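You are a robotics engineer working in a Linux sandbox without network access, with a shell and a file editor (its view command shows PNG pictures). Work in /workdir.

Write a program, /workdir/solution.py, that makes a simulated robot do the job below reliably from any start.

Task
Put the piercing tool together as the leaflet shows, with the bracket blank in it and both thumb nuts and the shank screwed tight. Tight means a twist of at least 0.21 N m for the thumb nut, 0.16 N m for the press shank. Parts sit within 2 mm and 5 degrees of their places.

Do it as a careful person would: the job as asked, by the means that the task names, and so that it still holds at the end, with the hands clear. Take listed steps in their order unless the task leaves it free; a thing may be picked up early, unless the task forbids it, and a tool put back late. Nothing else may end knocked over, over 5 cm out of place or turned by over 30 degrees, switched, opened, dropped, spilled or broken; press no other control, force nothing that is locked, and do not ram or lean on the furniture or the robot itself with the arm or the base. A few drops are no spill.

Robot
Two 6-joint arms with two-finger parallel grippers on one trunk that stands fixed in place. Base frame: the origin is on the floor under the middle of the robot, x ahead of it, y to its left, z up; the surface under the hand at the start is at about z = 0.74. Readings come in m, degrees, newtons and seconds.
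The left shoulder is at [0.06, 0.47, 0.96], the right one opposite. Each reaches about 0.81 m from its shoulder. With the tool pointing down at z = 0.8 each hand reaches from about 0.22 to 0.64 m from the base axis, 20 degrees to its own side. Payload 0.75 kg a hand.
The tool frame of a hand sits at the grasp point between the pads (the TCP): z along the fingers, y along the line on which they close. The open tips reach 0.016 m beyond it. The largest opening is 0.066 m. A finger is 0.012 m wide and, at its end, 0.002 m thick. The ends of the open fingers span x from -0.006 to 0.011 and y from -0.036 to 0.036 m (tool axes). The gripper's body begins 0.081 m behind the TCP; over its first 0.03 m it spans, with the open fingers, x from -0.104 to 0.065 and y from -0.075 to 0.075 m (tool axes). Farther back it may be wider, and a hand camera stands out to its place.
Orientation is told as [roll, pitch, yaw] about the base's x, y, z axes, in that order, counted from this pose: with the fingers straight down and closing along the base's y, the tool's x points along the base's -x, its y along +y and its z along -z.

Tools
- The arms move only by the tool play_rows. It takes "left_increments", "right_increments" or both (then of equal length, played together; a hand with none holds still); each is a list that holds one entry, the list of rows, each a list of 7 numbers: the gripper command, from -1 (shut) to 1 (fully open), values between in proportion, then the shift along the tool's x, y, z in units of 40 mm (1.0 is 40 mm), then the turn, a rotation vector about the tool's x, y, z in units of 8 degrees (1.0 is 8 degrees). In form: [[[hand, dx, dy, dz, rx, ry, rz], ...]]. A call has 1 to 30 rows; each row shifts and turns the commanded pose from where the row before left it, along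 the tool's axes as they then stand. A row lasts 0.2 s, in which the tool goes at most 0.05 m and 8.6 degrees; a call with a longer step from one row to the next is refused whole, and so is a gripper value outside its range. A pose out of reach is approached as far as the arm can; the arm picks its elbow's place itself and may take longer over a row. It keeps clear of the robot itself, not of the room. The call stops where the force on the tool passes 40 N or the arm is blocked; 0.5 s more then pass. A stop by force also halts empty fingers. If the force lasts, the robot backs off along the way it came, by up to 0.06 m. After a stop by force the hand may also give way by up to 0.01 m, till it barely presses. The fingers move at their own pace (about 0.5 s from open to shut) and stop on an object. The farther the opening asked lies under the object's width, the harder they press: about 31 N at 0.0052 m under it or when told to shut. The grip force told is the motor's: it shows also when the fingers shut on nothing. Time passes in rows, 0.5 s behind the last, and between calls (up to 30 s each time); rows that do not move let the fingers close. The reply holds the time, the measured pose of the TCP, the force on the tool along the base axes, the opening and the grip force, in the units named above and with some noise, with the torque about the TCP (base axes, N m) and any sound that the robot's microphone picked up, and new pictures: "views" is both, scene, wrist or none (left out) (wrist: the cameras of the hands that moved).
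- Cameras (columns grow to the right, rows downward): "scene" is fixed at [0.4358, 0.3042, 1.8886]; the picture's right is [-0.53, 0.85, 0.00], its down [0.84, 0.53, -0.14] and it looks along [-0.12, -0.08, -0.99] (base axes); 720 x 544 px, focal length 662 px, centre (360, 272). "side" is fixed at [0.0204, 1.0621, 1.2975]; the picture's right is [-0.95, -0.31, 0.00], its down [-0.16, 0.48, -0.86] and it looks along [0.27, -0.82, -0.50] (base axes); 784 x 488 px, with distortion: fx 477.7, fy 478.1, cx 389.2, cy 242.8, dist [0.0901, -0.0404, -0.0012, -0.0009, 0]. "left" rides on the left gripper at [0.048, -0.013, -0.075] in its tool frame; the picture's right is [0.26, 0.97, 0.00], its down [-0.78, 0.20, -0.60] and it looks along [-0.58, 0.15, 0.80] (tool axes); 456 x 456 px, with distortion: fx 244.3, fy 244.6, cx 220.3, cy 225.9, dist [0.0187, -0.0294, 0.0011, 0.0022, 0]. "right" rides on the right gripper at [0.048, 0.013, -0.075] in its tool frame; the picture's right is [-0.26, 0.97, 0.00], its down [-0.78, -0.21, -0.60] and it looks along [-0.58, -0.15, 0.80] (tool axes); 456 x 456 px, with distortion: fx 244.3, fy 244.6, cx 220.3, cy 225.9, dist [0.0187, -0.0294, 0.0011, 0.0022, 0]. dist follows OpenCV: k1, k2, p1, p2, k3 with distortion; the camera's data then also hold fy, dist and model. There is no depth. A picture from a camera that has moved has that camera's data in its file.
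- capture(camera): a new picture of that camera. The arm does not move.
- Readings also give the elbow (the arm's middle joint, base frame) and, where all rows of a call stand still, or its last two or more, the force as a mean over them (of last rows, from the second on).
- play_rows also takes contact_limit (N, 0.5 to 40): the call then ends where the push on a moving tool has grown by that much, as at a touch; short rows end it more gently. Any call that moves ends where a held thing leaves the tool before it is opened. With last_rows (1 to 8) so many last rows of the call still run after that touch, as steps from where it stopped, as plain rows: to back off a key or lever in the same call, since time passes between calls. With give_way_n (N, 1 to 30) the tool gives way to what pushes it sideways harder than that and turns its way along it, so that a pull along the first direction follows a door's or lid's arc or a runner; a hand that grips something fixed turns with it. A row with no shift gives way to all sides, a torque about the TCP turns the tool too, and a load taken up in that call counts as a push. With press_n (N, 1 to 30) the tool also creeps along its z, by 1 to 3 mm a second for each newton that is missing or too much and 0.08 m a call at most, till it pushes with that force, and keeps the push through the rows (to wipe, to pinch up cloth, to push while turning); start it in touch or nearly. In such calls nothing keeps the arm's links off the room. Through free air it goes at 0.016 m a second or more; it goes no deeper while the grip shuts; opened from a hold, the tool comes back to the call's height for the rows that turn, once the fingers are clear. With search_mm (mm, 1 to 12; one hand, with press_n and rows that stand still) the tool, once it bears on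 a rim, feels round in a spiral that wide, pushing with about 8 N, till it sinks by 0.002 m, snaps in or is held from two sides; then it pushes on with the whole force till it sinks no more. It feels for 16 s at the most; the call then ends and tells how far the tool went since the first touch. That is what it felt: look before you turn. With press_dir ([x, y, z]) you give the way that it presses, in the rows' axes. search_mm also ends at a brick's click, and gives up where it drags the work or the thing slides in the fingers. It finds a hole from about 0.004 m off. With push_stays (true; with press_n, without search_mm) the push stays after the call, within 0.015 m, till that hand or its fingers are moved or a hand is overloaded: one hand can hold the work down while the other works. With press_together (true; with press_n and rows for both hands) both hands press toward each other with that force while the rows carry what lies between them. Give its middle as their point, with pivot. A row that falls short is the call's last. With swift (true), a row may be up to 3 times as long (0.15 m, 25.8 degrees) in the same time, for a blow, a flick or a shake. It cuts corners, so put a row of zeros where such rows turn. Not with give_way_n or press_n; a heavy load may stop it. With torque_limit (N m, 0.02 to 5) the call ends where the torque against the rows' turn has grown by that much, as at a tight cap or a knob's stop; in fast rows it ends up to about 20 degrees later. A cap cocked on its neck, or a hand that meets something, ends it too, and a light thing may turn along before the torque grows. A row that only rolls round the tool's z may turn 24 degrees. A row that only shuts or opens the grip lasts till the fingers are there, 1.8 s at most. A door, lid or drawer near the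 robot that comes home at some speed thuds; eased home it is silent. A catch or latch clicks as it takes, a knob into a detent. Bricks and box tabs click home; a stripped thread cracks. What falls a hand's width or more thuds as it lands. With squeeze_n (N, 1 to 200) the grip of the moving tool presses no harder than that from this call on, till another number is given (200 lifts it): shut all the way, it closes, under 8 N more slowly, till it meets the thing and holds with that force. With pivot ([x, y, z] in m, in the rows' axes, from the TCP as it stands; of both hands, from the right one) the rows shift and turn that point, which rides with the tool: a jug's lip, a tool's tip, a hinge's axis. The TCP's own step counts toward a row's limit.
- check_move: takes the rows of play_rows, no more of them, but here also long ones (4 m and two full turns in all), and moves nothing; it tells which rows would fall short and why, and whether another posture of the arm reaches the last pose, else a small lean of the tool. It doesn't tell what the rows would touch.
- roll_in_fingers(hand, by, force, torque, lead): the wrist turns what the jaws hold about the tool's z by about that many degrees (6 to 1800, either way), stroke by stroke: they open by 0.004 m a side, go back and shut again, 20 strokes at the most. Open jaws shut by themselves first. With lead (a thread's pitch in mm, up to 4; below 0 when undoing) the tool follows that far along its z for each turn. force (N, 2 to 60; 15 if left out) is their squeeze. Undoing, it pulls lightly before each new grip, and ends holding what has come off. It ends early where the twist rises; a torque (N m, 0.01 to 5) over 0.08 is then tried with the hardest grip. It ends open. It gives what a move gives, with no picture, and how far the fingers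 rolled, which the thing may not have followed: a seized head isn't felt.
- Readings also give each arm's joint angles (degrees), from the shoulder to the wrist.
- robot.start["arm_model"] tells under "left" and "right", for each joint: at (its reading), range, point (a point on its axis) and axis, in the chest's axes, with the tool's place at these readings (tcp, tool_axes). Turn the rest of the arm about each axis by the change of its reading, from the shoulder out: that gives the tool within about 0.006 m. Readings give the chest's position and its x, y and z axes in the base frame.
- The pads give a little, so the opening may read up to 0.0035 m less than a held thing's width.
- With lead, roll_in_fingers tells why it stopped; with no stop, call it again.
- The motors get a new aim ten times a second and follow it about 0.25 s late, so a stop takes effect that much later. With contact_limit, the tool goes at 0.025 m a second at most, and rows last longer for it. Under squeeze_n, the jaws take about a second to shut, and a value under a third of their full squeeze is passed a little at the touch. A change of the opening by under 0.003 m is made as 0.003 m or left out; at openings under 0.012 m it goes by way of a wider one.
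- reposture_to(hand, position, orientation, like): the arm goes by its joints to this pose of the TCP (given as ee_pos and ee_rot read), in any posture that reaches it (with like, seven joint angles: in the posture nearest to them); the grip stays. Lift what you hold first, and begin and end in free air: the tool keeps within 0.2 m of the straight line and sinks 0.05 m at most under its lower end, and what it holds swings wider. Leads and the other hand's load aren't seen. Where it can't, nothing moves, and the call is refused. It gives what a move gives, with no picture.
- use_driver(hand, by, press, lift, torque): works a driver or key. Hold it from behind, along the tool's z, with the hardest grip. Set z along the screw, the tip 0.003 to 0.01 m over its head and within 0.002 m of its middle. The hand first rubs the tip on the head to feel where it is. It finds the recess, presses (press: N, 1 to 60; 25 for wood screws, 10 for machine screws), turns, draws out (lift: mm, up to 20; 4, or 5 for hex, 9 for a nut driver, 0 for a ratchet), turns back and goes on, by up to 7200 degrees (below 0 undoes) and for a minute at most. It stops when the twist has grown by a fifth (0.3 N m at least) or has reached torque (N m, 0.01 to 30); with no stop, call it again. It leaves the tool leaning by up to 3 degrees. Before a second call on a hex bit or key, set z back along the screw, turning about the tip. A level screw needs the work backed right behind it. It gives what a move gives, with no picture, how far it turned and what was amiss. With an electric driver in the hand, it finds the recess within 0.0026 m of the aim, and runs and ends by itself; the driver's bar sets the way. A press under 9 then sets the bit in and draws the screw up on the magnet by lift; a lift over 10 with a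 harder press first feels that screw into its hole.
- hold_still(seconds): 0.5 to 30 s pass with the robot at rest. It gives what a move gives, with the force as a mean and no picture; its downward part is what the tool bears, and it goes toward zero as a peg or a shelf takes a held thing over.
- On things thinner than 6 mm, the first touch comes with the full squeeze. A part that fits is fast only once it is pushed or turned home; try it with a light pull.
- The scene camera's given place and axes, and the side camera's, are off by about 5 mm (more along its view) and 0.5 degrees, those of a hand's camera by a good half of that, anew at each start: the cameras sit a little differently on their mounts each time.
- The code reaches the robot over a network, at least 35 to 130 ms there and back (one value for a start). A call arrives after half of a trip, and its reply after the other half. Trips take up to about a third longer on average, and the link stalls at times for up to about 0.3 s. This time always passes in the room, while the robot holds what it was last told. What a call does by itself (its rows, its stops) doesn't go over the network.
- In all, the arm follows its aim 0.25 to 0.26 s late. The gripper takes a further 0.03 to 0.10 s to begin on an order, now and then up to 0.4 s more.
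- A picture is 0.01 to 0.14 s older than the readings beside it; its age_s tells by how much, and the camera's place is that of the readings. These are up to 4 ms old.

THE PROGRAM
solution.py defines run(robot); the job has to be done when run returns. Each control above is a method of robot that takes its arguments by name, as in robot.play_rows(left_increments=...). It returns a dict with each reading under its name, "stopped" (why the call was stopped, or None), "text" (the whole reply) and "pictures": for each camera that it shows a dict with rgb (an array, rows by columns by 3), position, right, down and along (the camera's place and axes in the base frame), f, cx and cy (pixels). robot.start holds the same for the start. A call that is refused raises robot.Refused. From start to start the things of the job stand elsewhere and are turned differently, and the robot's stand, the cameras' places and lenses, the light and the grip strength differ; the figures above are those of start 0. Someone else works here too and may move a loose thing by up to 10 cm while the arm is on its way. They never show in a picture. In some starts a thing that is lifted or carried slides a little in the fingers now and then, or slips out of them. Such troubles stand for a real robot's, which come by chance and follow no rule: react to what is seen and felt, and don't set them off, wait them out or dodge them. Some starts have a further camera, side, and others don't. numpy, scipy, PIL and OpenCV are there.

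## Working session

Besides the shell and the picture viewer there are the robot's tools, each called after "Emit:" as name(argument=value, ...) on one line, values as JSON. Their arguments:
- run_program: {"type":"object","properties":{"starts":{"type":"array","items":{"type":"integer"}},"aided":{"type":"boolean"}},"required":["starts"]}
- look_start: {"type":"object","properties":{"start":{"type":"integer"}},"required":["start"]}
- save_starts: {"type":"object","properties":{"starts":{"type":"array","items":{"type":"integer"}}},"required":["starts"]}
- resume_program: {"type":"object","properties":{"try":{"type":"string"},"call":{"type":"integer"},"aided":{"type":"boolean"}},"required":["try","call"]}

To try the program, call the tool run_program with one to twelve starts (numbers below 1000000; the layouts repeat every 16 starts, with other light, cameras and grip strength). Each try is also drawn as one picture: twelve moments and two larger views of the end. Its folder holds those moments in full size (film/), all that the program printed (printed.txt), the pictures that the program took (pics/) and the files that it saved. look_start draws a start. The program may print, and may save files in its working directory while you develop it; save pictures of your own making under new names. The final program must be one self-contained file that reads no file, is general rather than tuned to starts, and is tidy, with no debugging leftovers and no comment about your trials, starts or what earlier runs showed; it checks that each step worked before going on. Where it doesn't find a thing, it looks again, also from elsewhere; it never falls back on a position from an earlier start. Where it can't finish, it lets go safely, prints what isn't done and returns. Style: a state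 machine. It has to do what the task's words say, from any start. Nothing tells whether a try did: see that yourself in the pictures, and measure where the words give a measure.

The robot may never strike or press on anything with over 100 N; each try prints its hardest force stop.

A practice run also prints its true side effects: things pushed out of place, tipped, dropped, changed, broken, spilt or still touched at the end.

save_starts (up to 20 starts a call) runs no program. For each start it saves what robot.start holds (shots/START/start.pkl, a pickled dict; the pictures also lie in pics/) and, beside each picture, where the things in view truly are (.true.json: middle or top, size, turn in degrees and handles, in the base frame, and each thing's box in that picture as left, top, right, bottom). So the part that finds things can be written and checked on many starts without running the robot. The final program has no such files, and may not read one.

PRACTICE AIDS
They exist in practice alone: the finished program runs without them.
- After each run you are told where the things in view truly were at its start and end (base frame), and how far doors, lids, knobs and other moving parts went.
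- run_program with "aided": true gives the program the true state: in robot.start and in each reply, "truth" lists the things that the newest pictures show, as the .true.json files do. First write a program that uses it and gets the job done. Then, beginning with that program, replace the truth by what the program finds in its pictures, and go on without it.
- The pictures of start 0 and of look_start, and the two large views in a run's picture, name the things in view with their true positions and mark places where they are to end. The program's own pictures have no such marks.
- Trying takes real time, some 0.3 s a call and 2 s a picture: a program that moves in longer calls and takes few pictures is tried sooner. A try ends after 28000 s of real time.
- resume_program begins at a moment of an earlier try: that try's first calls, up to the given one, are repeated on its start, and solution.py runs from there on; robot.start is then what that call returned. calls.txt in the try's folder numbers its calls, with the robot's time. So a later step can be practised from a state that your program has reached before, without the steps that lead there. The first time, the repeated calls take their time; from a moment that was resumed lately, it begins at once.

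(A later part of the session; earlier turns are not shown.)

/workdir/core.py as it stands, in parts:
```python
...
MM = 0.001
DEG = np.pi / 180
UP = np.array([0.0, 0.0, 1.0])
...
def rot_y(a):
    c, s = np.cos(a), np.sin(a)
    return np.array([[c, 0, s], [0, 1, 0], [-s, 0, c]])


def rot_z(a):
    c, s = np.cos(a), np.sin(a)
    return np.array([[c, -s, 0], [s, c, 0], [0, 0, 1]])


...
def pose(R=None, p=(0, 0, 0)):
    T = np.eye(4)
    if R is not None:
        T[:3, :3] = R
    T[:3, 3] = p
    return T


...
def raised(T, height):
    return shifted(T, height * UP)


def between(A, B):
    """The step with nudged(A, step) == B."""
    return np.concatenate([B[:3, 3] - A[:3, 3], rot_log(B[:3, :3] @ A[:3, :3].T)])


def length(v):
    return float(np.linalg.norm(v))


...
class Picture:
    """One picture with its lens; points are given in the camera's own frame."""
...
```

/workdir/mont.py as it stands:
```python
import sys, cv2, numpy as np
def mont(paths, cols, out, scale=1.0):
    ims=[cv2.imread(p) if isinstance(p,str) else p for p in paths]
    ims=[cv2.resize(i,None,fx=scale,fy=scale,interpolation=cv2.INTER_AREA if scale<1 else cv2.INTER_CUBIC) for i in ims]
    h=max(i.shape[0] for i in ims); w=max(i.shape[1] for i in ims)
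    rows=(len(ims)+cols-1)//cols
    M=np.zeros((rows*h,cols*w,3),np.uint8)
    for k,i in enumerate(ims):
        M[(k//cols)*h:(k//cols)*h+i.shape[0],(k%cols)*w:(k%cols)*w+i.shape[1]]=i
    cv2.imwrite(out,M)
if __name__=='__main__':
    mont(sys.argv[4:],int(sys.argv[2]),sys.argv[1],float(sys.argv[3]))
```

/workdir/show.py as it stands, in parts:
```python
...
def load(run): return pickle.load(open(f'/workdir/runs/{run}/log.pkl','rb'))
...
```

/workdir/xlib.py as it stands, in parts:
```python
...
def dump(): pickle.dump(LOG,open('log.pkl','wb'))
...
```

View /workdir/start0/pics/000_scene.png

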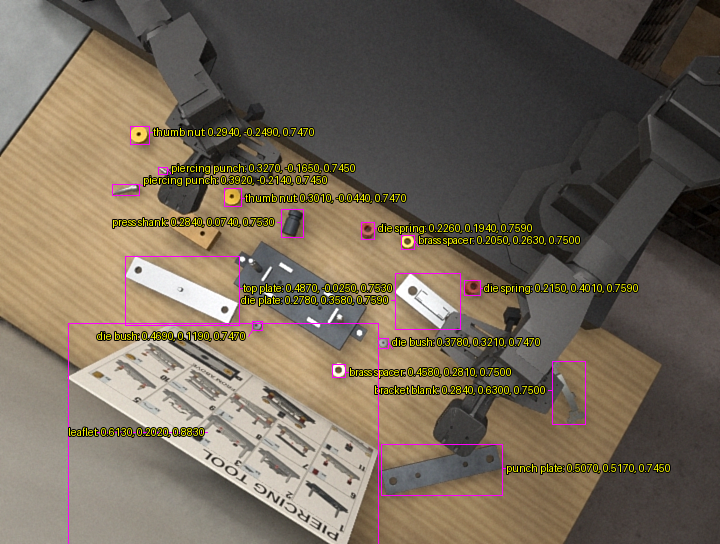

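View /workdir/start0/pics/000_side.png

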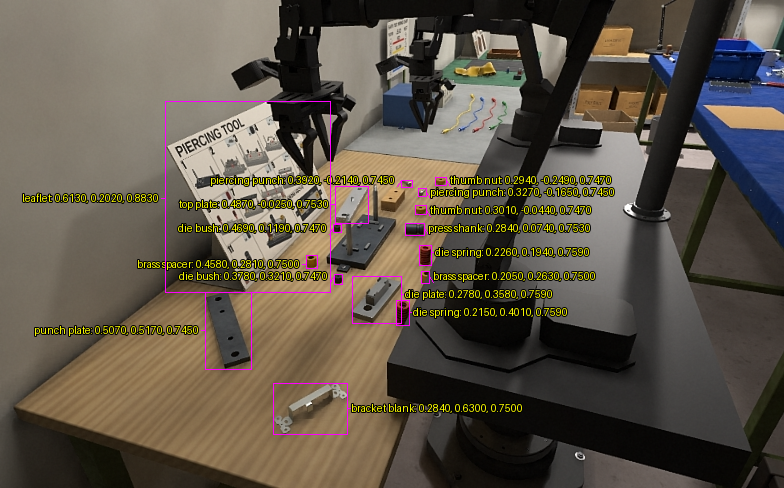

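```bash
cd /workdir && python -c "
import json
d=json.load(open('shots/0/pics/000_scene.true.json'))
print(json.dumps(d)[:2500])
import pickle
s=pickle.load(open('shots/0/start.pkl','rb'))
print(s.keys()); print(s['arm_model']['left']); print(s['text'])
"
```

```text
{"time_s": 0.0, "things": [{"name": "die plate", "centre": [0.278, 0.358, 0.759], "size": [0.128, 0.044, 0.038], "yaw": -97.0, "tilt": 0, "foot_top_z": [0.74, 0.777], "box": [395, 273, 460, 329]}, {"name": "bracket blank", "centre": [0.284, 0.63, 0.75], "size": [0.106, 0.033, 0.02], "yaw": 57.0, "tilt": 0, "foot_top_z": [0.74, 0.76], "box": [552, 361, 585, 424]}, {"name": "punch plate", "centre": [0.507, 0.517, 0.745], "size": [0.2, 0.04, 0.01], "yaw": 135.0, "tilt": 0, "foot_top_z": [0.74, 0.75], "box": [381, 444, 502, 495]}, {"name": "top plate", "centre": [0.487, -0.025, 0.753], "size": [0.2, 0.04, 0.026], "yaw": 98.0, "tilt": 0, "foot_top_z": [0.74, 0.765], "box": [125, 256, 239, 325]}, {"name": "die bush", "centre": [0.469, 0.119, 0.747], "size": [0.016, 0.016, 0.014], "yaw": 13.0, "tilt": 0, "foot_top_z": [0.74, 0.754], "box": [252, 321, 262, 330]}, {"name": "brass spacer", "centre": [0.205, 0.263, 0.75], "size": [0.022, 0.022, 0.02], "yaw": -64.0, "tilt": 0, "foot_top_z": [0.74, 0.76], "box": [401, 235, 414, 249]}, {"name": "die spring", "centre": [0.226, 0.194, 0.759], "size": [0.023, 0.023, 0.038], "yaw": -12.0, "tilt": 0, "foot_top_z": [0.74, 0.778], "box": [361, 222, 374, 239]}, {"name": "piercing punch", "centre": [0.392, -0.214, 0.745], "size": [0.014, 0.014, 0.048], "yaw": -134.0, "tilt": 84, "foot_top_z": [0.736, 0.755], "box": [112, 184, 139, 195]}, {"name": "die bush", "centre": [0.378, 0.321, 0.747], "size": [0.016, 0.016, 0.014], "yaw": 148.0, "tilt": 0, "foot_top_z": [0.74, 0.754], "box":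 [378, 338, 388, 348]}, {"name": "brass spacer", "centre": [0.458, 0.281, 0.75], "size": [0.022, 0.022, 0.02], "yaw": 44.0, "tilt": 0, "foot_top_z": [0.74, 0.76], "box": [332, 364, 345, 377]}, {"name": "die spring", "centre": [0.215, 0.401, 0.759], "size": [0.023, 0.023, 0.038], "yaw": -71.0, "tilt": 0, "foot_top_z": [0.74, 0.778], "box": [464, 280, 480, 295]}, {"name": "piercing punch", "centre": [0.327, -0.165, 0.745], "size": [0.014, 0.014, 0.048], "yaw": 175.0, "tilt": 84, "foot_top_z": [0.735, 0.755], "box": [158, 167, 167, 174]}, {"name": "thumb nut", "centre": [0.301, -0.044, 0.747], "size": [0.03, 0.03, 0.015], "yaw": 138.0, "tilt": 0, "foot_top_z": [0.74, 0.755], "box": [224, 188, 241, 206]}, {"name": "thumb nut", "centre": [0.294, -0.249, 0.747], "size": [0.03, 0.03, 0.015], "yaw": -115.0, "tilt": 0, "foot_top_z": [0.74, 0.755], "box": [130, 126, 149, 144]}, {"name": "press shank", "centre": [0.284, 0.074, 0.753], "size": [0.027, 0.027, 0.044]
dict_keys(['stopped', 'text', 't', 'left_ee_pos', 'left_ee_rot', 'left_contact_force', 'left_ft_torque', 'left_opening', 'left_grasp_force', 'left_joint angles', 'left_elbow', 'right_ee_pos', 'right_ee_rot', 'right_contact_force', 'right_ft_torque', 'right_opening', 'right_grasp_force', 'right_joint angles', 'right_elbow', 'chest position', 'chest axes', 'pictures', 'arm_model'])
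{'at': [6.5, -13.4, 0.0, 106.34, -0.01, 88.13, 6.52], 'range': [[-175.0, 175.0], [-104.0, 70.0], [0.0, 0.0], [2.0, 178.0], [-175.0, 175.0], [-105.0, 126.0], [-175.0, 175.0]], 'point': [[0.06, 0.47, -0.048], [0.06, 0.47, 0.0], [0.06, 0.47, 0.0], [0.0485, 0.4713, 0.3056], [0.2469, 0.4487, 0.2954], [0.3462, 0.4374, 0.2902], [0.3442, 0.4376, 0.1855]], 'axis': [[0.0, 0.0, -1.0], [0.1133, 0.9936, 0.0], [0.0, 0.0, 0.0], [0.1133, 0.9936, 0.0], [-0.9923, 0.1131, 0.0514], [0.1133, 0.9936, 0.0002], [0.0186, -0.0023, 0.9998]], 'slides': [False, False, False, False, False, False, False], 'tcp': [0.3425, 0.4378, 0.0905], 'tool_axes': [[-0.9998, -0.0011, 0.0178], [-0.001, 1.0, 0.0023], [-0.0178, 0.0023, -0.9998]]}
t: 0.0
left_ee_pos: [0.3425, 0.4378, 1.0506]
left_ee_rot: [0.1, 1.0, 0.1]
left_contact_force: [-0.8, -0.5, -1.1]
left_ft_torque: [-0.01, 0.0, 0.0]
left_opening: 0.066
left_grasp_force: 0.0
left_joint angles: [6.5, -13.4, 0.0, 106.3, 0.0, 88.1, 6.5]
left_elbow: [0.0479, 0.4711, 1.266]
right_ee_pos: [0.2868, 0.0029, 0.998]
right_ee_rot: [-1.2, 0.6, 0.5]
right_contact_force: [-0.5, -0.1, -0.6]
right_ft_torque: [-0.01, -0.01, -0.03]
right_opening: 0.066
right_grasp_force: 0.1
right_joint angles: [64.3, 37.9, 0.0, 44.9, 0.1, 98.5, 63.8]
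right_elbow: [0.16, -0.2619, 1.1599]
chest position: [0.0, -0.0001, 0.9601]
chest axes: [[1.0, 0.0, 0.0], [0.0, 1.0, 0.0], [0.0, 0.0, 1.0]]
```

```bash
cd /workdir && python -c "
from mont import *
mont([f'shots/{i}/pics/000_scene.png' for i in range(8)],3,'v/a.png',0.85)
mont([f'shots/{i}/pics/000_scene.png' for i in range(8,16)],3,'v/b.png',0.85)
"
```

```text
(no output)
```

View /workdir/v/a.png

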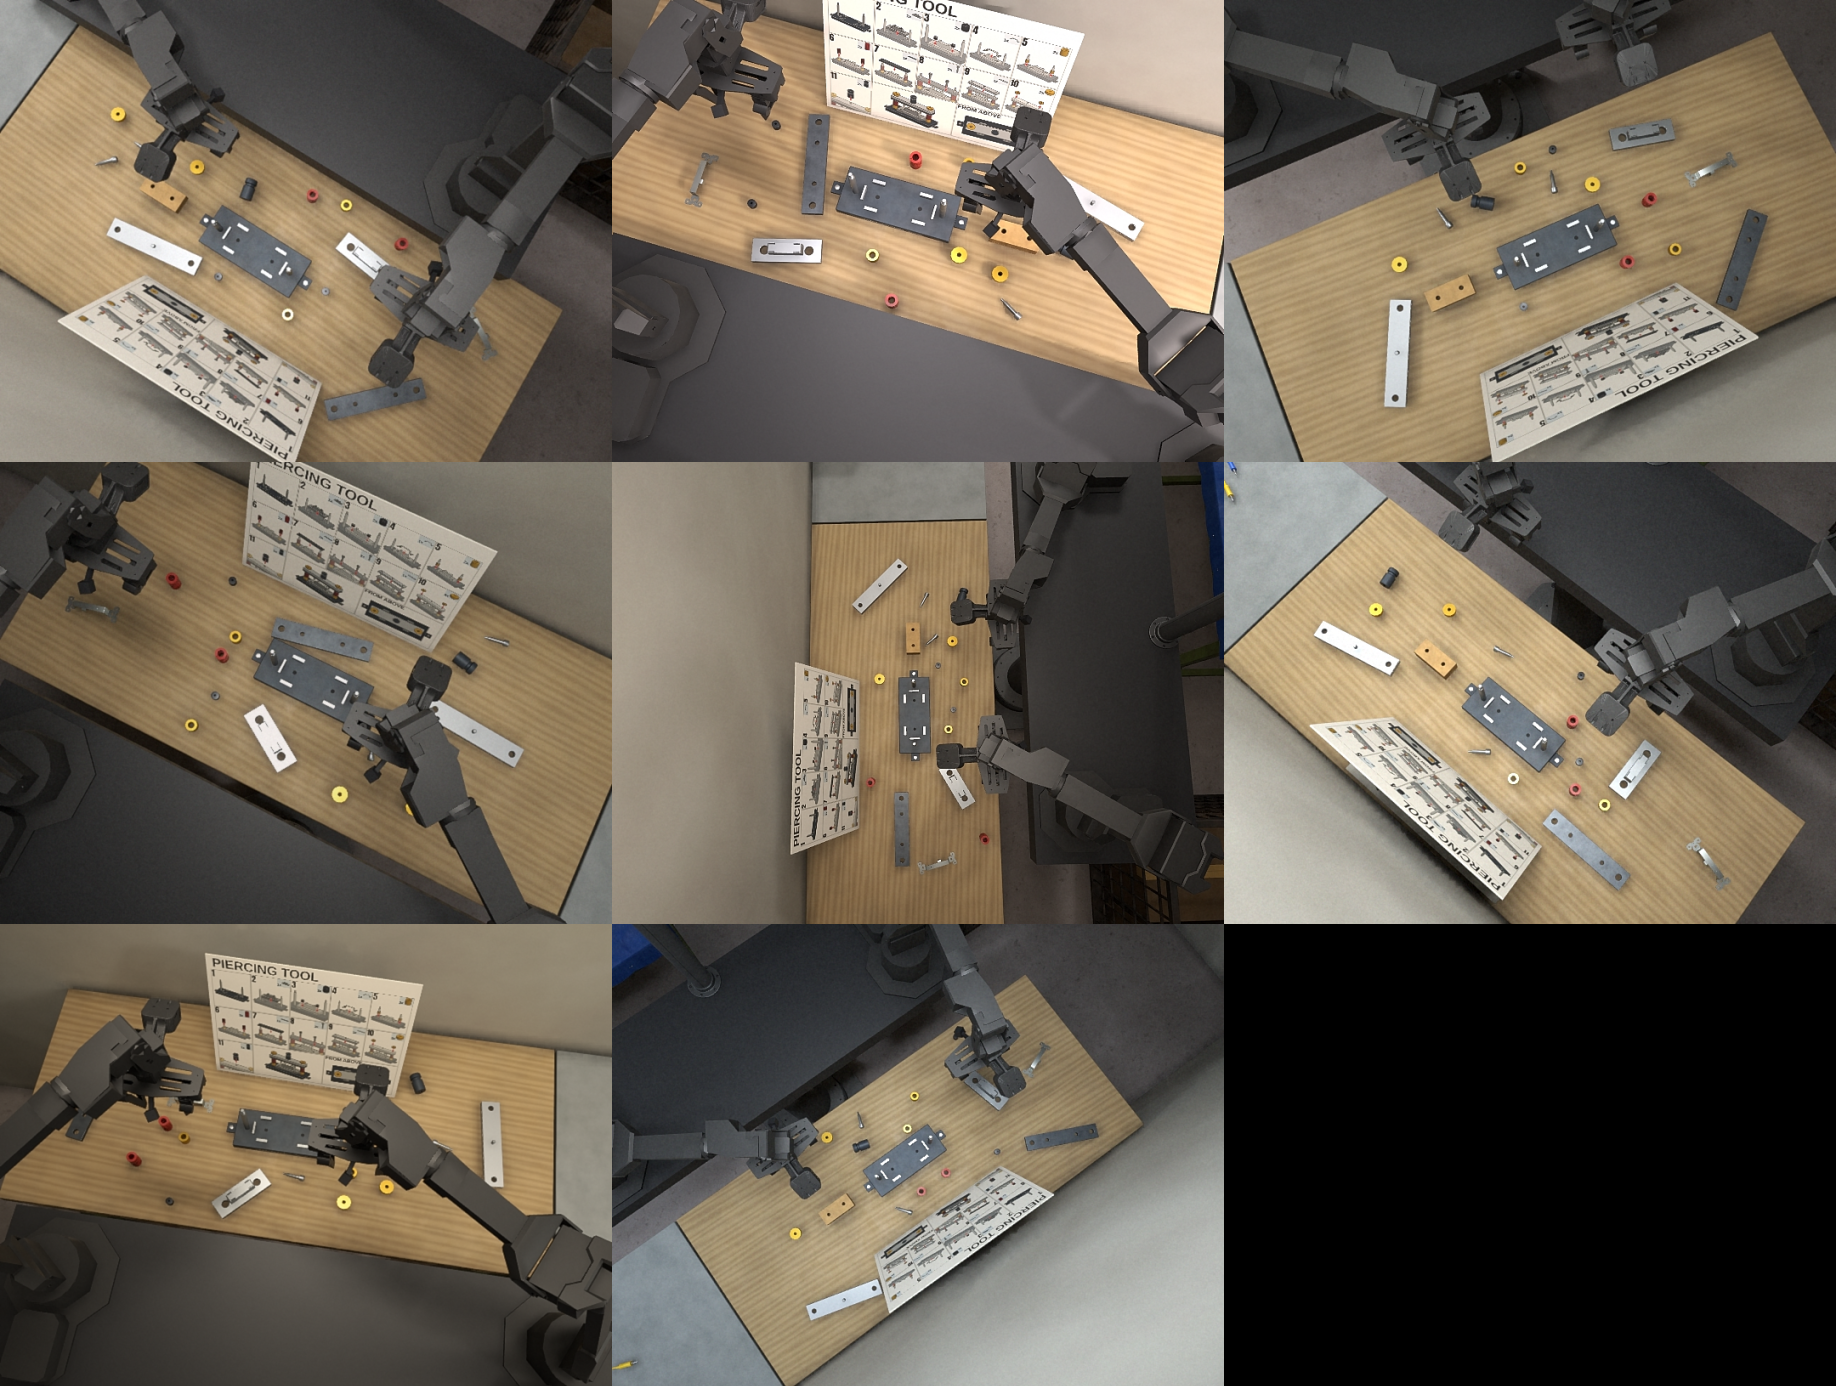

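View /workdir/v/b.png

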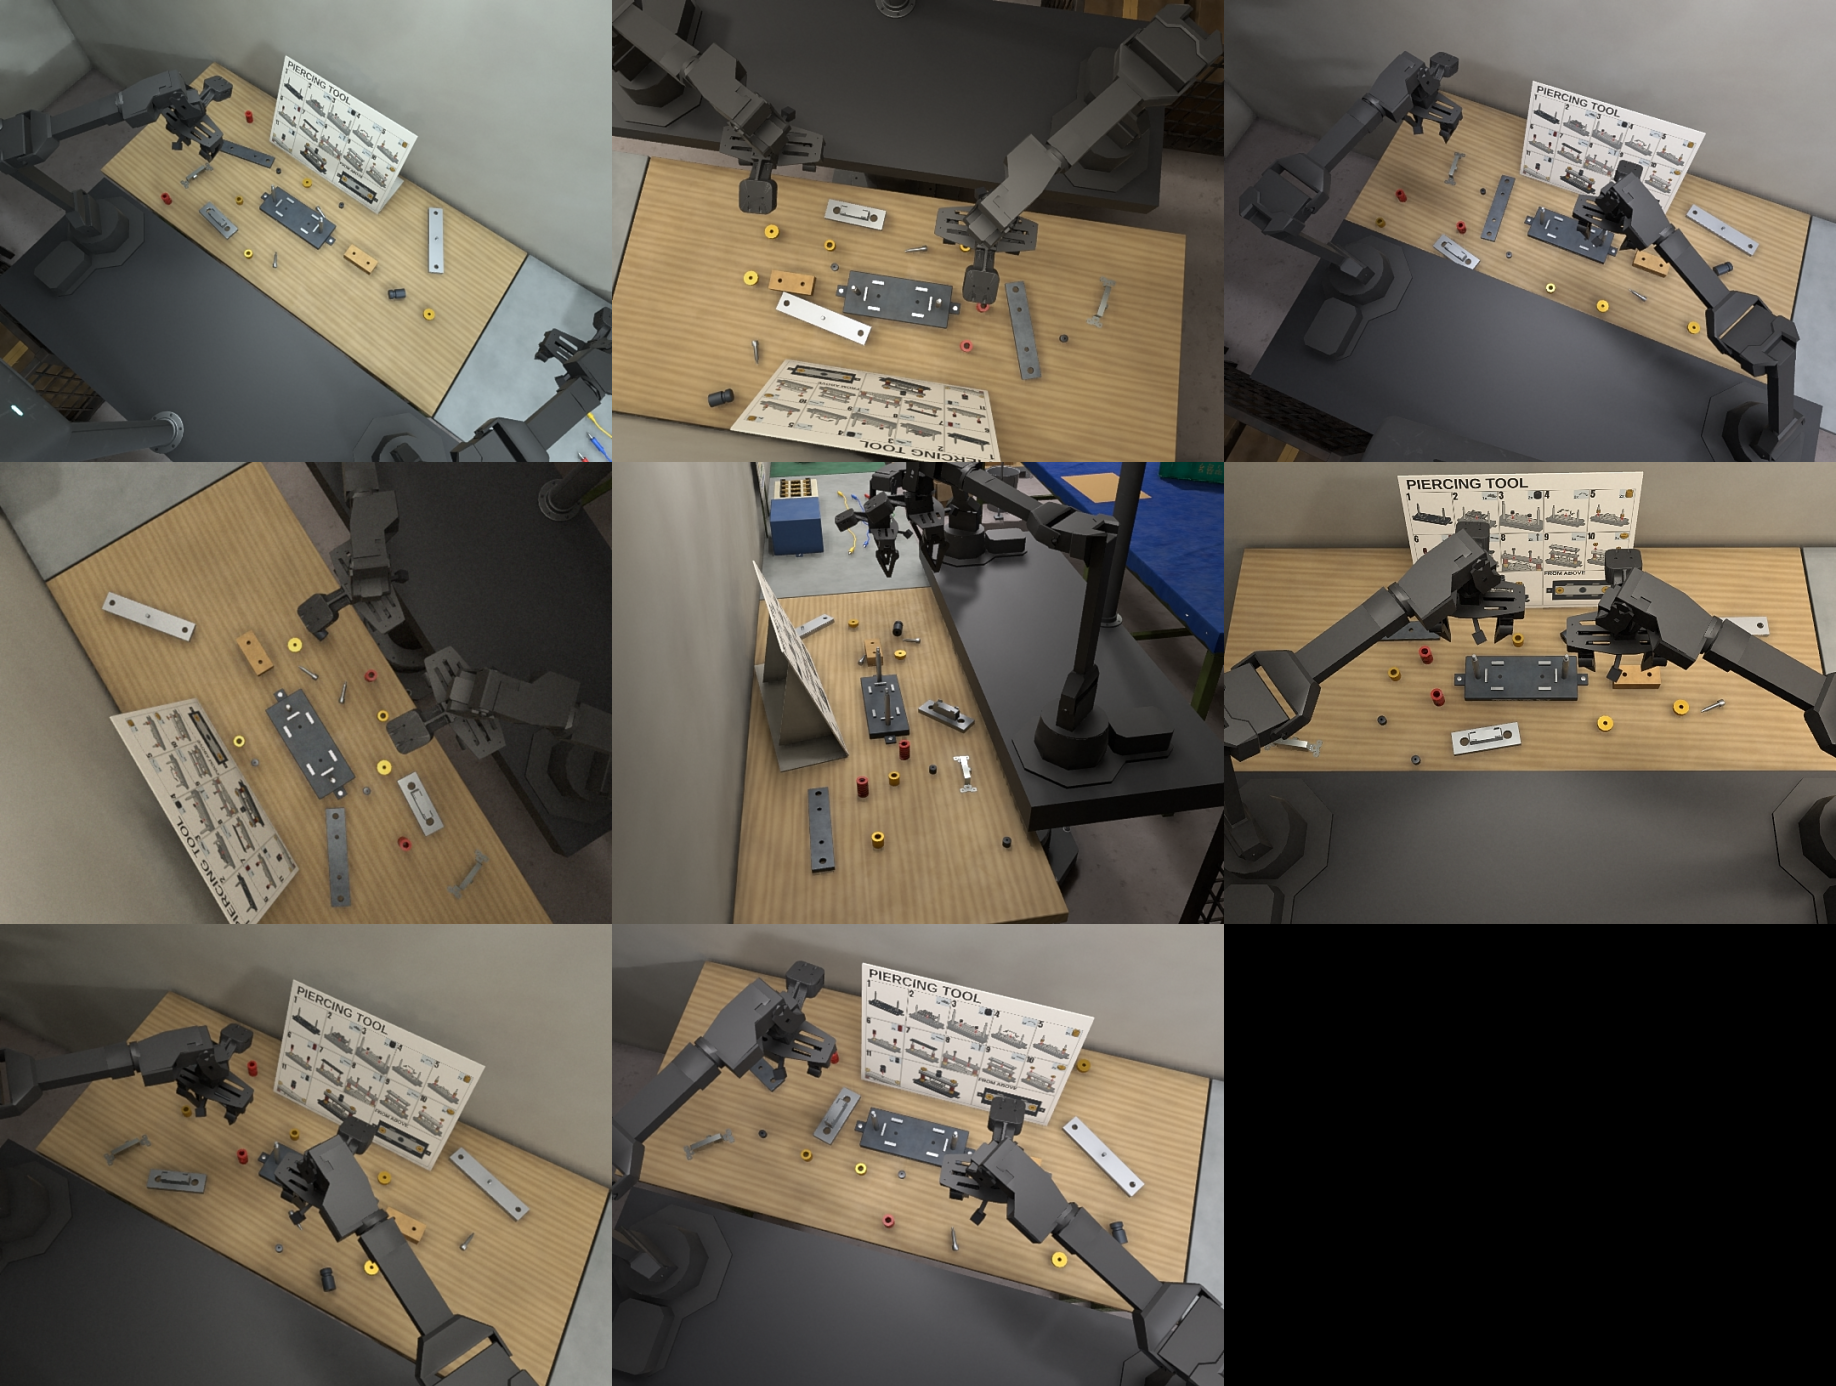

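```bash
cd /workdir && cat build.py && python - <<'E'
import pickle,json,numpy as np
np.set_printoptions(precision=3,suppress=True,linewidth=170)
for s in range(16):
    d=pickle.load(open(f'shots/{s}/start.pkl','rb'))
    t=json.load(open(f'shots/{s}/pics/000_scene.true.json'))['things']
    lf=[x for x in t if x['name']=='leaflet'][0]
    print(s,d['chest position'],d['left_ee_pos'],d['right_ee_pos'],d['left_ee_rot'],list(d['pictures']),np.array(d['pictures']['scene']['position']),lf['centre'],lf['yaw'],lf['foot_top_z'])
print({k:v for k,v in d['pictures']['left'].items() if k!='rgb'})
print(d['arm_model']['right']['range'],d['arm_model']['right']['point'])
E
```

```text
import glob,sys
def build(out,pat='/workdir/src/s*.py',extra=''):
    s=''.join(open(f).read() for f in sorted(glob.glob(pat)))
    open(out,'w').write(s.rstrip()+'\n'+extra)
if __name__=='__main__': build('/workdir/core.py')
0 [0.0, -0.0001, 0.9601] [0.3425, 0.4378, 1.0506] [0.2868, 0.0029, 0.998] [0.1, 1.0, 0.1] ['scene', 'right', 'left', 'side'] [0.436 0.304 1.889] [0.613, 0.202, 0.883] -89.0 [0.74, 1.027]
1 [0.0001, -0.0001, 0.9599] [0.3833, 0.3753, 1.0614] [0.3501, -0.0262, 0.9972] [0.3, 1.0, 0.0] ['scene', 'right', 'left', 'side'] [0.078 0.031 1.898] [0.614, 0.139, 0.883] -89.0 [0.74, 1.027]Traceback (most recent call last):
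  File "<stdin>", line 6, in <module>
IndexError: list index out of range
```

```bash
cd /workdir && python - <<'E'
from mont import *
import glob,cv2
fs=sorted(glob.glob('shots/*/pics/000_side.png'));print(fs)
mont(fs[:6],2,'v/a.png',1.2)
E
```

```text
['shots/0/pics/000_side.png', 'shots/1/pics/000_side.png', 'shots/10/pics/000_side.png', 'shots/11/pics/000_side.png', 'shots/12/pics/000_side.png', 'shots/13/pics/000_side.png', 'shots/14/pics/000_side.png', 'shots/15/pics/000_side.png', 'shots/2/pics/000_side.png', 'shots/3/pics/000_side.png', 'shots/4/pics/000_side.png', 'shots/5/pics/000_side.png', 'shots/6/pics/000_side.png', 'shots/7/pics/000_side.png', 'shots/8/pics/000_side.png', 'shots/9/pics/000_side.png']
```

```bash
cd /workdir && python - <<'E'
import pickle,json,glob,numpy as np
np.set_printoptions(precision=3,suppress=True,linewidth=170)
for s in range(16):
    d=pickle.load(open(f'shots/{s}/start.pkl','rb'))
    t=[x for f in glob.glob(f'shots/{s}/pics/*.true.json') for x in json.load(open(f))['things']]
    lf=[x for x in t if x['name']=='leaflet']
    print(s,d['left_ee_pos'],d['right_ee_pos'],np.array(d['pictures']['scene']['position']),*([lf[0]['centre'],lf[0]['yaw'],lf[0]['foot_top_z']] if lf else []))
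print({k:v for k,v in d['pictures']['left'].items() if k!='rgb'})
print(d['arm_model']['right']['range'],d['arm_model']['right']['point'])
E
```

```text
0 [0.3425, 0.4378, 1.0506] [0.2868, 0.0029, 0.998] [0.436 0.304 1.889] [0.613, 0.202, 0.883] -89.0 [0.74, 1.027]
1 [0.3833, 0.3753, 1.0614] [0.3501, -0.0262, 0.9972] [0.078 0.031 1.898] [0.614, 0.139, 0.883] -89.0 [0.74, 1.027]
2 [0.3109, 0.17, 1.0574] [0.3351, -0.1085, 0.9993] [ 0.633 -0.1    1.881]
3 [0.3988, 0.4022, 1.0817] [0.3482, -0.0509, 1.0243] [0.243 0.037 1.901] [0.664, 0.135, 0.883] -89.0 [0.74, 1.027]
4 [0.3178, 0.3117, 1.0411] [0.2866, 0.0139, 0.9975] [0.465 0.295 1.95 ] [0.719, 0.311, 0.883] -90.0 [0.74, 1.027]
5 [0.3688, 0.3125, 1.0808] [0.2868, -0.0267, 1.0714] [0.662 0.345 1.936] [0.714, 0.155, 0.883] -90.0 [0.74, 1.027]
6 [0.3254, 0.2638, 1.1084] [0.2836, -0.0525, 1.0731] [ 0.007 -0.018  1.91 ] [0.64, 0.077, 0.883] -92.0 [0.74, 1.027]
7 [0.4311, 0.3895, 1.0443] [0.3497, -0.0348, 0.9975] [0.604 0.111 1.979] [0.719, 0.147, 0.883] -91.0 [0.74, 1.027]
8 [0.3135, 0.2767, 1.1149] [0.3979, -0.5987, 0.9916] [ 0.016 -0.245  1.954]
9 [0.3457, 0.2357, 1.0312] [0.2718, -0.0987, 1.054] [0.542 0.159 1.935] [0.664, 0.105, 0.883] -90.0 [0.74, 1.027]
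10 [0.3724, 0.396, 1.0723] [0.2865, -0.0241, 1.038] [-0.084 -0.015  1.936] [0.586, 0.047, 0.883] -89.0 [0.74, 1.027]
11 [0.2819, 0.215, 1.1208] [0.2873, 0.001, 1.026] [0.5   0.154 1.989]
12 [0.2904, 0.2035, 1.1304] [0.3443, -0.072, 0.9982] [0.49  1.339 1.649] [0.586, 0.119, 0.883] -80.0 [0.74, 1.027]
13 [0.3336, 0.117, 1.0427] [0.2748, -0.0896, 1.0655] [-0.098  0.04   1.9  ] [0.616, 0.052, 0.883] -89.0 [0.74, 1.027]
14 [0.378, 0.1779, 0.9994] [0.2719, -0.0976, 1.0691] [-0.003 -0.208  1.885] [0.666, -0.015, 0.883] -92.0 [0.74, 1.027]
15 [0.4205, 0.3029, 1.0521] [0.2823, -0.0568, 1.0524] [0.086 0.002 1.893] [0.613, 0.045, 0.883] -90.0 [0.74, 1.027]
{'position': array([0.373, 0.291, 1.128]), 'right': array([-0.255,  0.967,  0.014]), 'down': array([0.787, 0.199, 0.585]), 'along': array([ 0.562,  0.16 , -0.811]), 'f': 244.3, 'cx': 220.3, 'cy': 225.9, 'fy': 244.6, 'dist': array([ 0.019, -0.029,  0.001,  0.002,  0.   ]), 'model': 'radial', 'age_s': 0.037}
[[-175.0, 175.0], [-104.0, 70.0], [0.0, 0.0], [2.0, 178.0], [-175.0, 175.0], [-105.0, 126.0], [-175.0, 175.0]] [[0.06, -0.47, -0.0481], [0.06, -0.47, 0.0], [0.06, -0.47, 0.0], [0.1438, -0.3141, 0.2494], [0.2376, -0.1398, 0.278], [0.2845, -0.0526, 0.2922], [0.2833, -0.0548, 0.1875]]
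```

View /workdir/v/a.png

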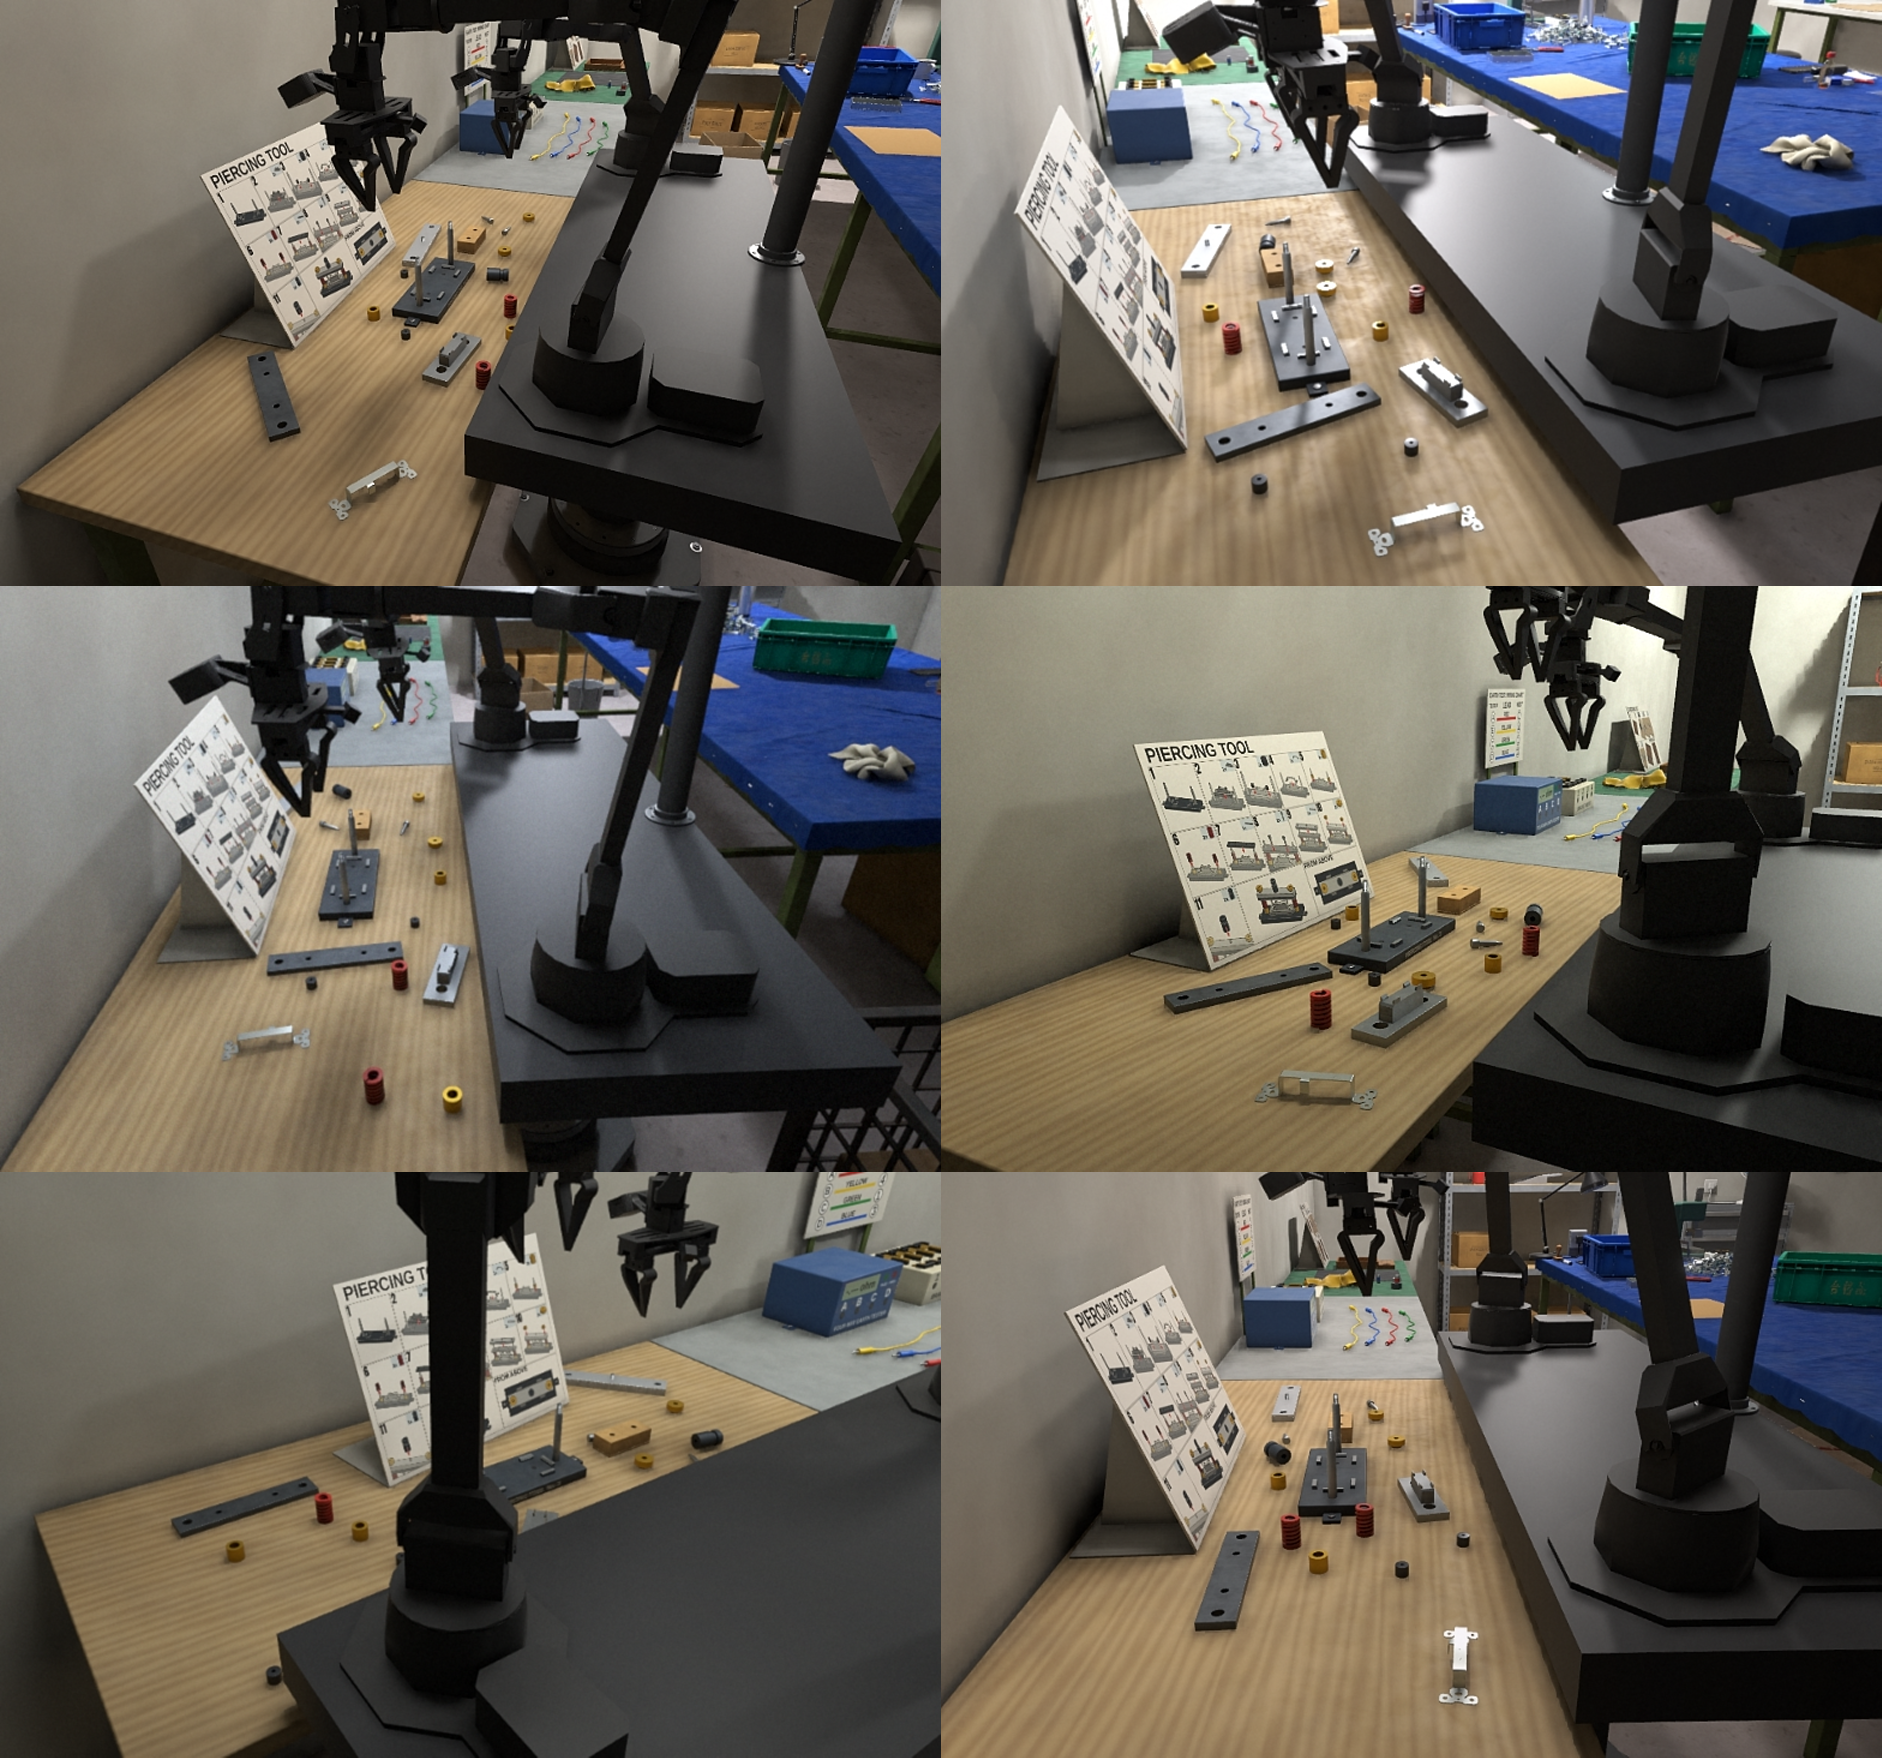

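```bash
cd /workdir && cat > src/s40_kinematics.py <<'E'
# ------------------------------------------------------------------ kinematics

SIDES = ("left", "right")
SHOULDER = {"left": np.array([0.06, 0.47, 0.96]), "right": np.array([0.06, -0.47, 0.96])}
UPPER_ARM, FOREARM, HAND = np.array([0.06, 0.0, 0.3]), 0.3, 0.1997
ELBOW_STRAIGHT = np.arctan2(UPPER_ARM[0], UPPER_ARM[2])
TOOL_DOWN = np.diag([-1.0, 1.0, -1.0])
LOWEST_JOINTS = np.array([-120, -70, 20, -130, 15, -168]) * DEG
HIGHEST_JOINTS = np.array([120, 68.5, 160, 130, 122, 168]) * DEG


def chain(side, q):
    """The tool's pose at the joints q, with a point on each joint's axis and the axes."""
    waist = rot_z(q[0])
    upper = waist @ rot_y(q[1])
    fore = upper @ rot_y(q[2])
    rolled = fore @ rot_z(q[3])
    R = rolled @ rot_y(q[4]) @ rot_z(q[5])
    shoulder = SHOULDER[side]
    elbow = shoulder + upper @ UPPER_ARM
    wrist = elbow + FOREARM * fore[:, 2]
    return (pose(R, wrist + HAND * R[:, 2]), np.array([shoulder, shoulder, elbow, wrist, wrist, wrist]),
            np.array([UP, waist[:, 1], waist[:, 1], fore[:, 2], rolled[:, 1], R[:, 2]]))


def tool_at(side, q):
    return chain(side, q)[0]


def jacobian(side, q):
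    T, points, axes = chain(side, q)
    return np.vstack([np.cross(axes, T[:3, 3] - points).T, axes.T])


def joints_for(side, T):
    """The joints for tool poses (..., 4, 4); beyond reach the elbow comes out straight."""
    R = T[..., :3, :3]
    wrist = T[..., :3, 3] - HAND * R[..., 2] - SHOULDER[side]
    upper = length(UPPER_ARM)
    bend = np.arccos(np.clip(((wrist ** 2).sum(-1) - upper ** 2 - FOREARM ** 2) / (2 * upper * FOREARM), -1, 1))
    waist = np.arctan2(wrist[..., 1], wrist[..., 0])
    shoulder = (np.arctan2(np.hypot(wrist[..., 0], wrist[..., 1]), wrist[..., 2]) - ELBOW_STRAIGHT
                - np.arctan2(FOREARM * np.sin(bend), upper + FOREARM * np.cos(bend)))
    elbow = bend + ELBOW_STRAIGHT
    cw, sw, cp, sp = np.cos(waist), np.sin(waist), np.cos(shoulder + elbow), np.sin(shoulder + elbow)
    fore = np.stack([np.stack([cw * cp, sw * cp, -sp], -1), np.stack([-sw, cw, 0 * cw], -1),
                     np.stack([cw * sp, sw * sp, cp], -1)], -2)
    M = fore @ R
    return np.stack([waist, shoulder, elbow, np.arctan2(M[..., 1, 2], M[..., 0, 2]),
                     np.arccos(np.clip(M[..., 2, 2], -1, 1)), np.arctan2(M[..., 2, 1], -M[..., 2, 0])], -1)


def strain(q):
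    """What a posture costs: little in the middle of the joints' ranges, infinity beyond them."""
    room = np.minimum(q - LOWEST_JOINTS, HIGHEST_JOINTS - q)
    comfort = np.array([10, 8, 20, 70, 25, 25]) * DEG
    return np.where(room.min(-1) < 0, np.inf, (np.clip(1 - room / comfort, 0, 1) ** 2).sum(-1))


def gravity_load(side, q):
    """The torques (N m) that the arm's own weight puts on its joints."""
    T, points, axes = chain(side, q)
    shoulder, elbow, wrist = points[1:4]
    masses = ((0.79, shoulder + 0.75 * (elbow - shoulder), 2), (0.32, elbow + 0.35 * (wrist - elbow), 3),
              (0.41, elbow + 0.84 * (wrist - elbow), 4), (0.12, wrist + 0.047 * T[:3, 2], 5),
              (0.6, wrist + 0.095 * T[:3, 2] - 0.015 * T[:3, 0], 6))
    load = np.zeros(6)
    for mass, centre, carried_by in masses:
        arms = centre - points[:carried_by]
        load[:carried_by] += 9.81 * mass * (axes[:carried_by, 1] * arms[:, 0] - axes[:carried_by, 0] * arms[:, 1])
    return load


E
cat > src/s45_arm.py <<'E'
# ------------------------------------------------------------------ driving an arm

WIDEST = 66 * MM
ROW_SHIFT, ROW_TURN, ROWS_PER_CALL = 40 * MM, 8 * DEG, 30
PLAY = np.array([0.32, 0.55, 0.38, 0.13, 0.10, 0.20]) * DEG
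UNMOVED = np.array([0.05, 0.05, 0.06, 0.15, 0.15, 0.15]) * DEG


class Arm:
    """Moves one arm, in the terms of its own readings, and makes up for the play of its joints.

    A joint follows its aim only once that leads it by the joint's play; lead keeps count of that.
    """

    def __init__(self, robot, side):
        self.robot, self.side = robot, side
        self.grip = 1.0
        self.lead = np.zeros(6)
        self.note(robot.start)

    def note(self, reply):
        side = self.side
        mirror = -1 if side == "left" else 1
        q = np.radians(reply[side + "_joint angles"])[[0, 1, 3, 4, 5, 6]] * [mirror, 1, 1, mirror, 1, mirror]
        told = pose(Rotation.from_euler("xyz", reply[side + "_ee_rot"], degrees=True).as_matrix() @ TOOL_DOWN,
                    reply[side + "_ee_pos"])
        weights = np.array([8, 8, 8, 1, 1, 1])
        J = jacobian(side, q) * weights[:, None]
        self.joints = q + np.linalg.solve(J.T @ J + np.eye(6), J.T @ (weights * between(tool_at(side, q), told)))
        self.opening = reply[side + "_opening"]
        self.force = np.array(reply[side + "_contact_force"], float)
        self.reply = reply

    def _aims_along(self, path):
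        """The joints to aim at so that the arm passes along path."""
        aims, lead, reached = [], self.lead.copy(), self.joints.copy()
        for q in path:
            moves = np.abs(q - reached) > 0.8 * UNMOVED
            lead = np.where(moves, np.sign(q - reached) * PLAY, lead)
            reached = np.where(moves, q, reached)
            aims.append(reached + lead)
        return aims

    def _rows_to(self, aims):
        rows, last = [], self.joints + self.lead
        for aim in aims:
            step = between(tool_at(self.side, last), tool_at(self.side, aim))
            count = int(max(length(step[:3]) / (1.2 * ROW_SHIFT), length(step[3:]) / (1.05 * ROW_TURN))) + 1
            for k in range(count):
                A, B = (tool_at(self.side, last + (aim - last) * share / count) for share in (k, k + 1))
                step = between(A, B)
                row = [self.grip, *(step[:3] @ A[:3, :3] / ROW_SHIFT), *(step[3:] @ A[:3, :3] / ROW_TURN)]
                rows.append(([float(v) for v in row], last + (aim - last) * (k + 1) / count))
            last = aim
        return rows

    def _timed(self, path, pace):
        """One point of path for each row: at most pace apart, and closer at both ends."""
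        path = np.vstack([self.joints, path])
        poses = [tool_at(self.side, q) for q in path]
        steps = np.array([between(A, B) for A, B in zip(poses, poses[1:])])
        spans = np.max([np.linalg.norm(steps[:, :3], axis=1), np.linalg.norm(steps[:, 3:], axis=1) * pace / (7.5 * DEG),
                        np.abs(np.diff(path, axis=0)).max(1) * pace / (9 * DEG)], 0)
        along = np.concatenate([[0], np.cumsum(spans + 1e-9)])
        for count in range(1, 400):
            sizes = np.minimum(np.minimum(np.arange(count) + 1, count - np.arange(count)) * 12 * MM, pace)
            if sizes.sum() >= along[-1]:
                break
        marks = np.cumsum(sizes) * along[-1] / sizes.sum()
        return np.stack([np.interp(marks, along, joint) for joint in path.T], 1)

    def play(self, rows, **options):
        self.note(self.robot.play_rows(**{self.side + "_increments": [rows]}, **options))
        return self.reply["stopped"]

    def follow(self, path, pace=36 * MM, **options):
        """Passes along the joints of path; returns why it was stopped, or None."""
        rows = self._rows_to(self._aims_along(self._timed(path, pace)))
        for first in range(0, len(rows), ROWS_PER_CALL):
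            batch = rows[first:first + ROWS_PER_CALL]
            before, aim = self.joints, batch[-1][1]
            stopped = self.play([row for row, _ in batch], **options)
            earlier = batch[max(0, len(batch) - 2)][1] if len(batch) > 1 else before + self.lead
            moved = (np.abs(self.joints - before) > UNMOVED) & (np.abs(aim - earlier) > UNMOVED / 2)
            self.lead = np.where(moved, np.sign(aim - earlier) * PLAY, np.clip(aim - self.joints, -PLAY, PLAY))
            if stopped or length(between(tool_at(self.side, aim), tool_at(self.side, self.joints))[:3]) > 35 * MM:
                return stopped or "fell short"
        return None

    def set_opening(self, opening, **options):
        self.grip = float(np.clip(2 * opening / WIDEST - 1, -1, 1))
        self.play([[self.grip] + [0.0] * 6], **options)

    def capture(self):
        self.note(self.robot.capture(camera=self.side))
        return Picture(self.reply["pictures"][self.side])


E
python build.py && cat > solution.py <<'E'
import sys; sys.path.insert(0,'/workdir')
from core import *
import pickle
np.set_printoptions(precision=2,suppress=True,linewidth=170)
LOG=[]
def down(p,yaw=0,pitch=0): return pose(rot_z(yaw*DEG)@rot_y(pitch*DEG)@TOOL_DOWN,p)
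def jgo(a,T,**k):
    q=joints_for(a.side,T); return a.follow(np.linspace(a.joints,q,20)[1:],**k)
def snap(robot,a,tag):
    a.capture();LOG.append(dict(tag=tag,h=a.side,o=a.reply,q=a.joints))
def run(robot):
    arms={s:Arm(robot,s) for s in SIDES};park={}
    for s,g in (('left',1),('right',-1)):
        park[s]=down([.06,g*.72,1.04],g*90);print(s,jgo(arms[s],park[s]),between(park[s],tool_at(s,arms[s].joints))*[1e3,1e3,1e3,57,57,57])
    LOG.append(dict(tag='scene',h='scene',o=robot.capture(camera='scene')))
    for s,g in (('left',1),('right',-1)):
        a=arms[s]
        for p in ([.36,g*.42,1.0],[.33,g*.12,1.0]):
            jgo(a,down(p,0,25));snap(robot,a,'survey')
        rng=np.random.default_rng(1)
        for i in range(5):
            T=down([rng.uniform(.3,.4),g*rng.uniform(.05,.3),rng.uniform(.9,.95)],rng.uniform(-60,60));E=[]
            for k in range(5):
                jgo(a,T);E.append(between(T,tool_at(s,a.joints))*[1e3,1e3,1e3,57,57,57]);LOG.append(dict(tag='servo',h=s,T=T,q=a.joints,lead=a.lead,k=k))
            for k in range(4):
                T=raised(T,-.008);jgo(a,T);E.append(between(T,tool_at(s,a.joints))*[1e3,1e3,1e3,57,57,57]);LOG.append(dict(tag='servo',h=s,T=T,q=a.joints,lead=a.lead,k=5+k))
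            print(s,np.array([length(e[:2]) for e in E]),np.array([e[2] for e in E]))
        jgo(a,park[s])
    pickle.dump(LOG,open('log.pkl','wb'))
E
```

```text
(no output)
```

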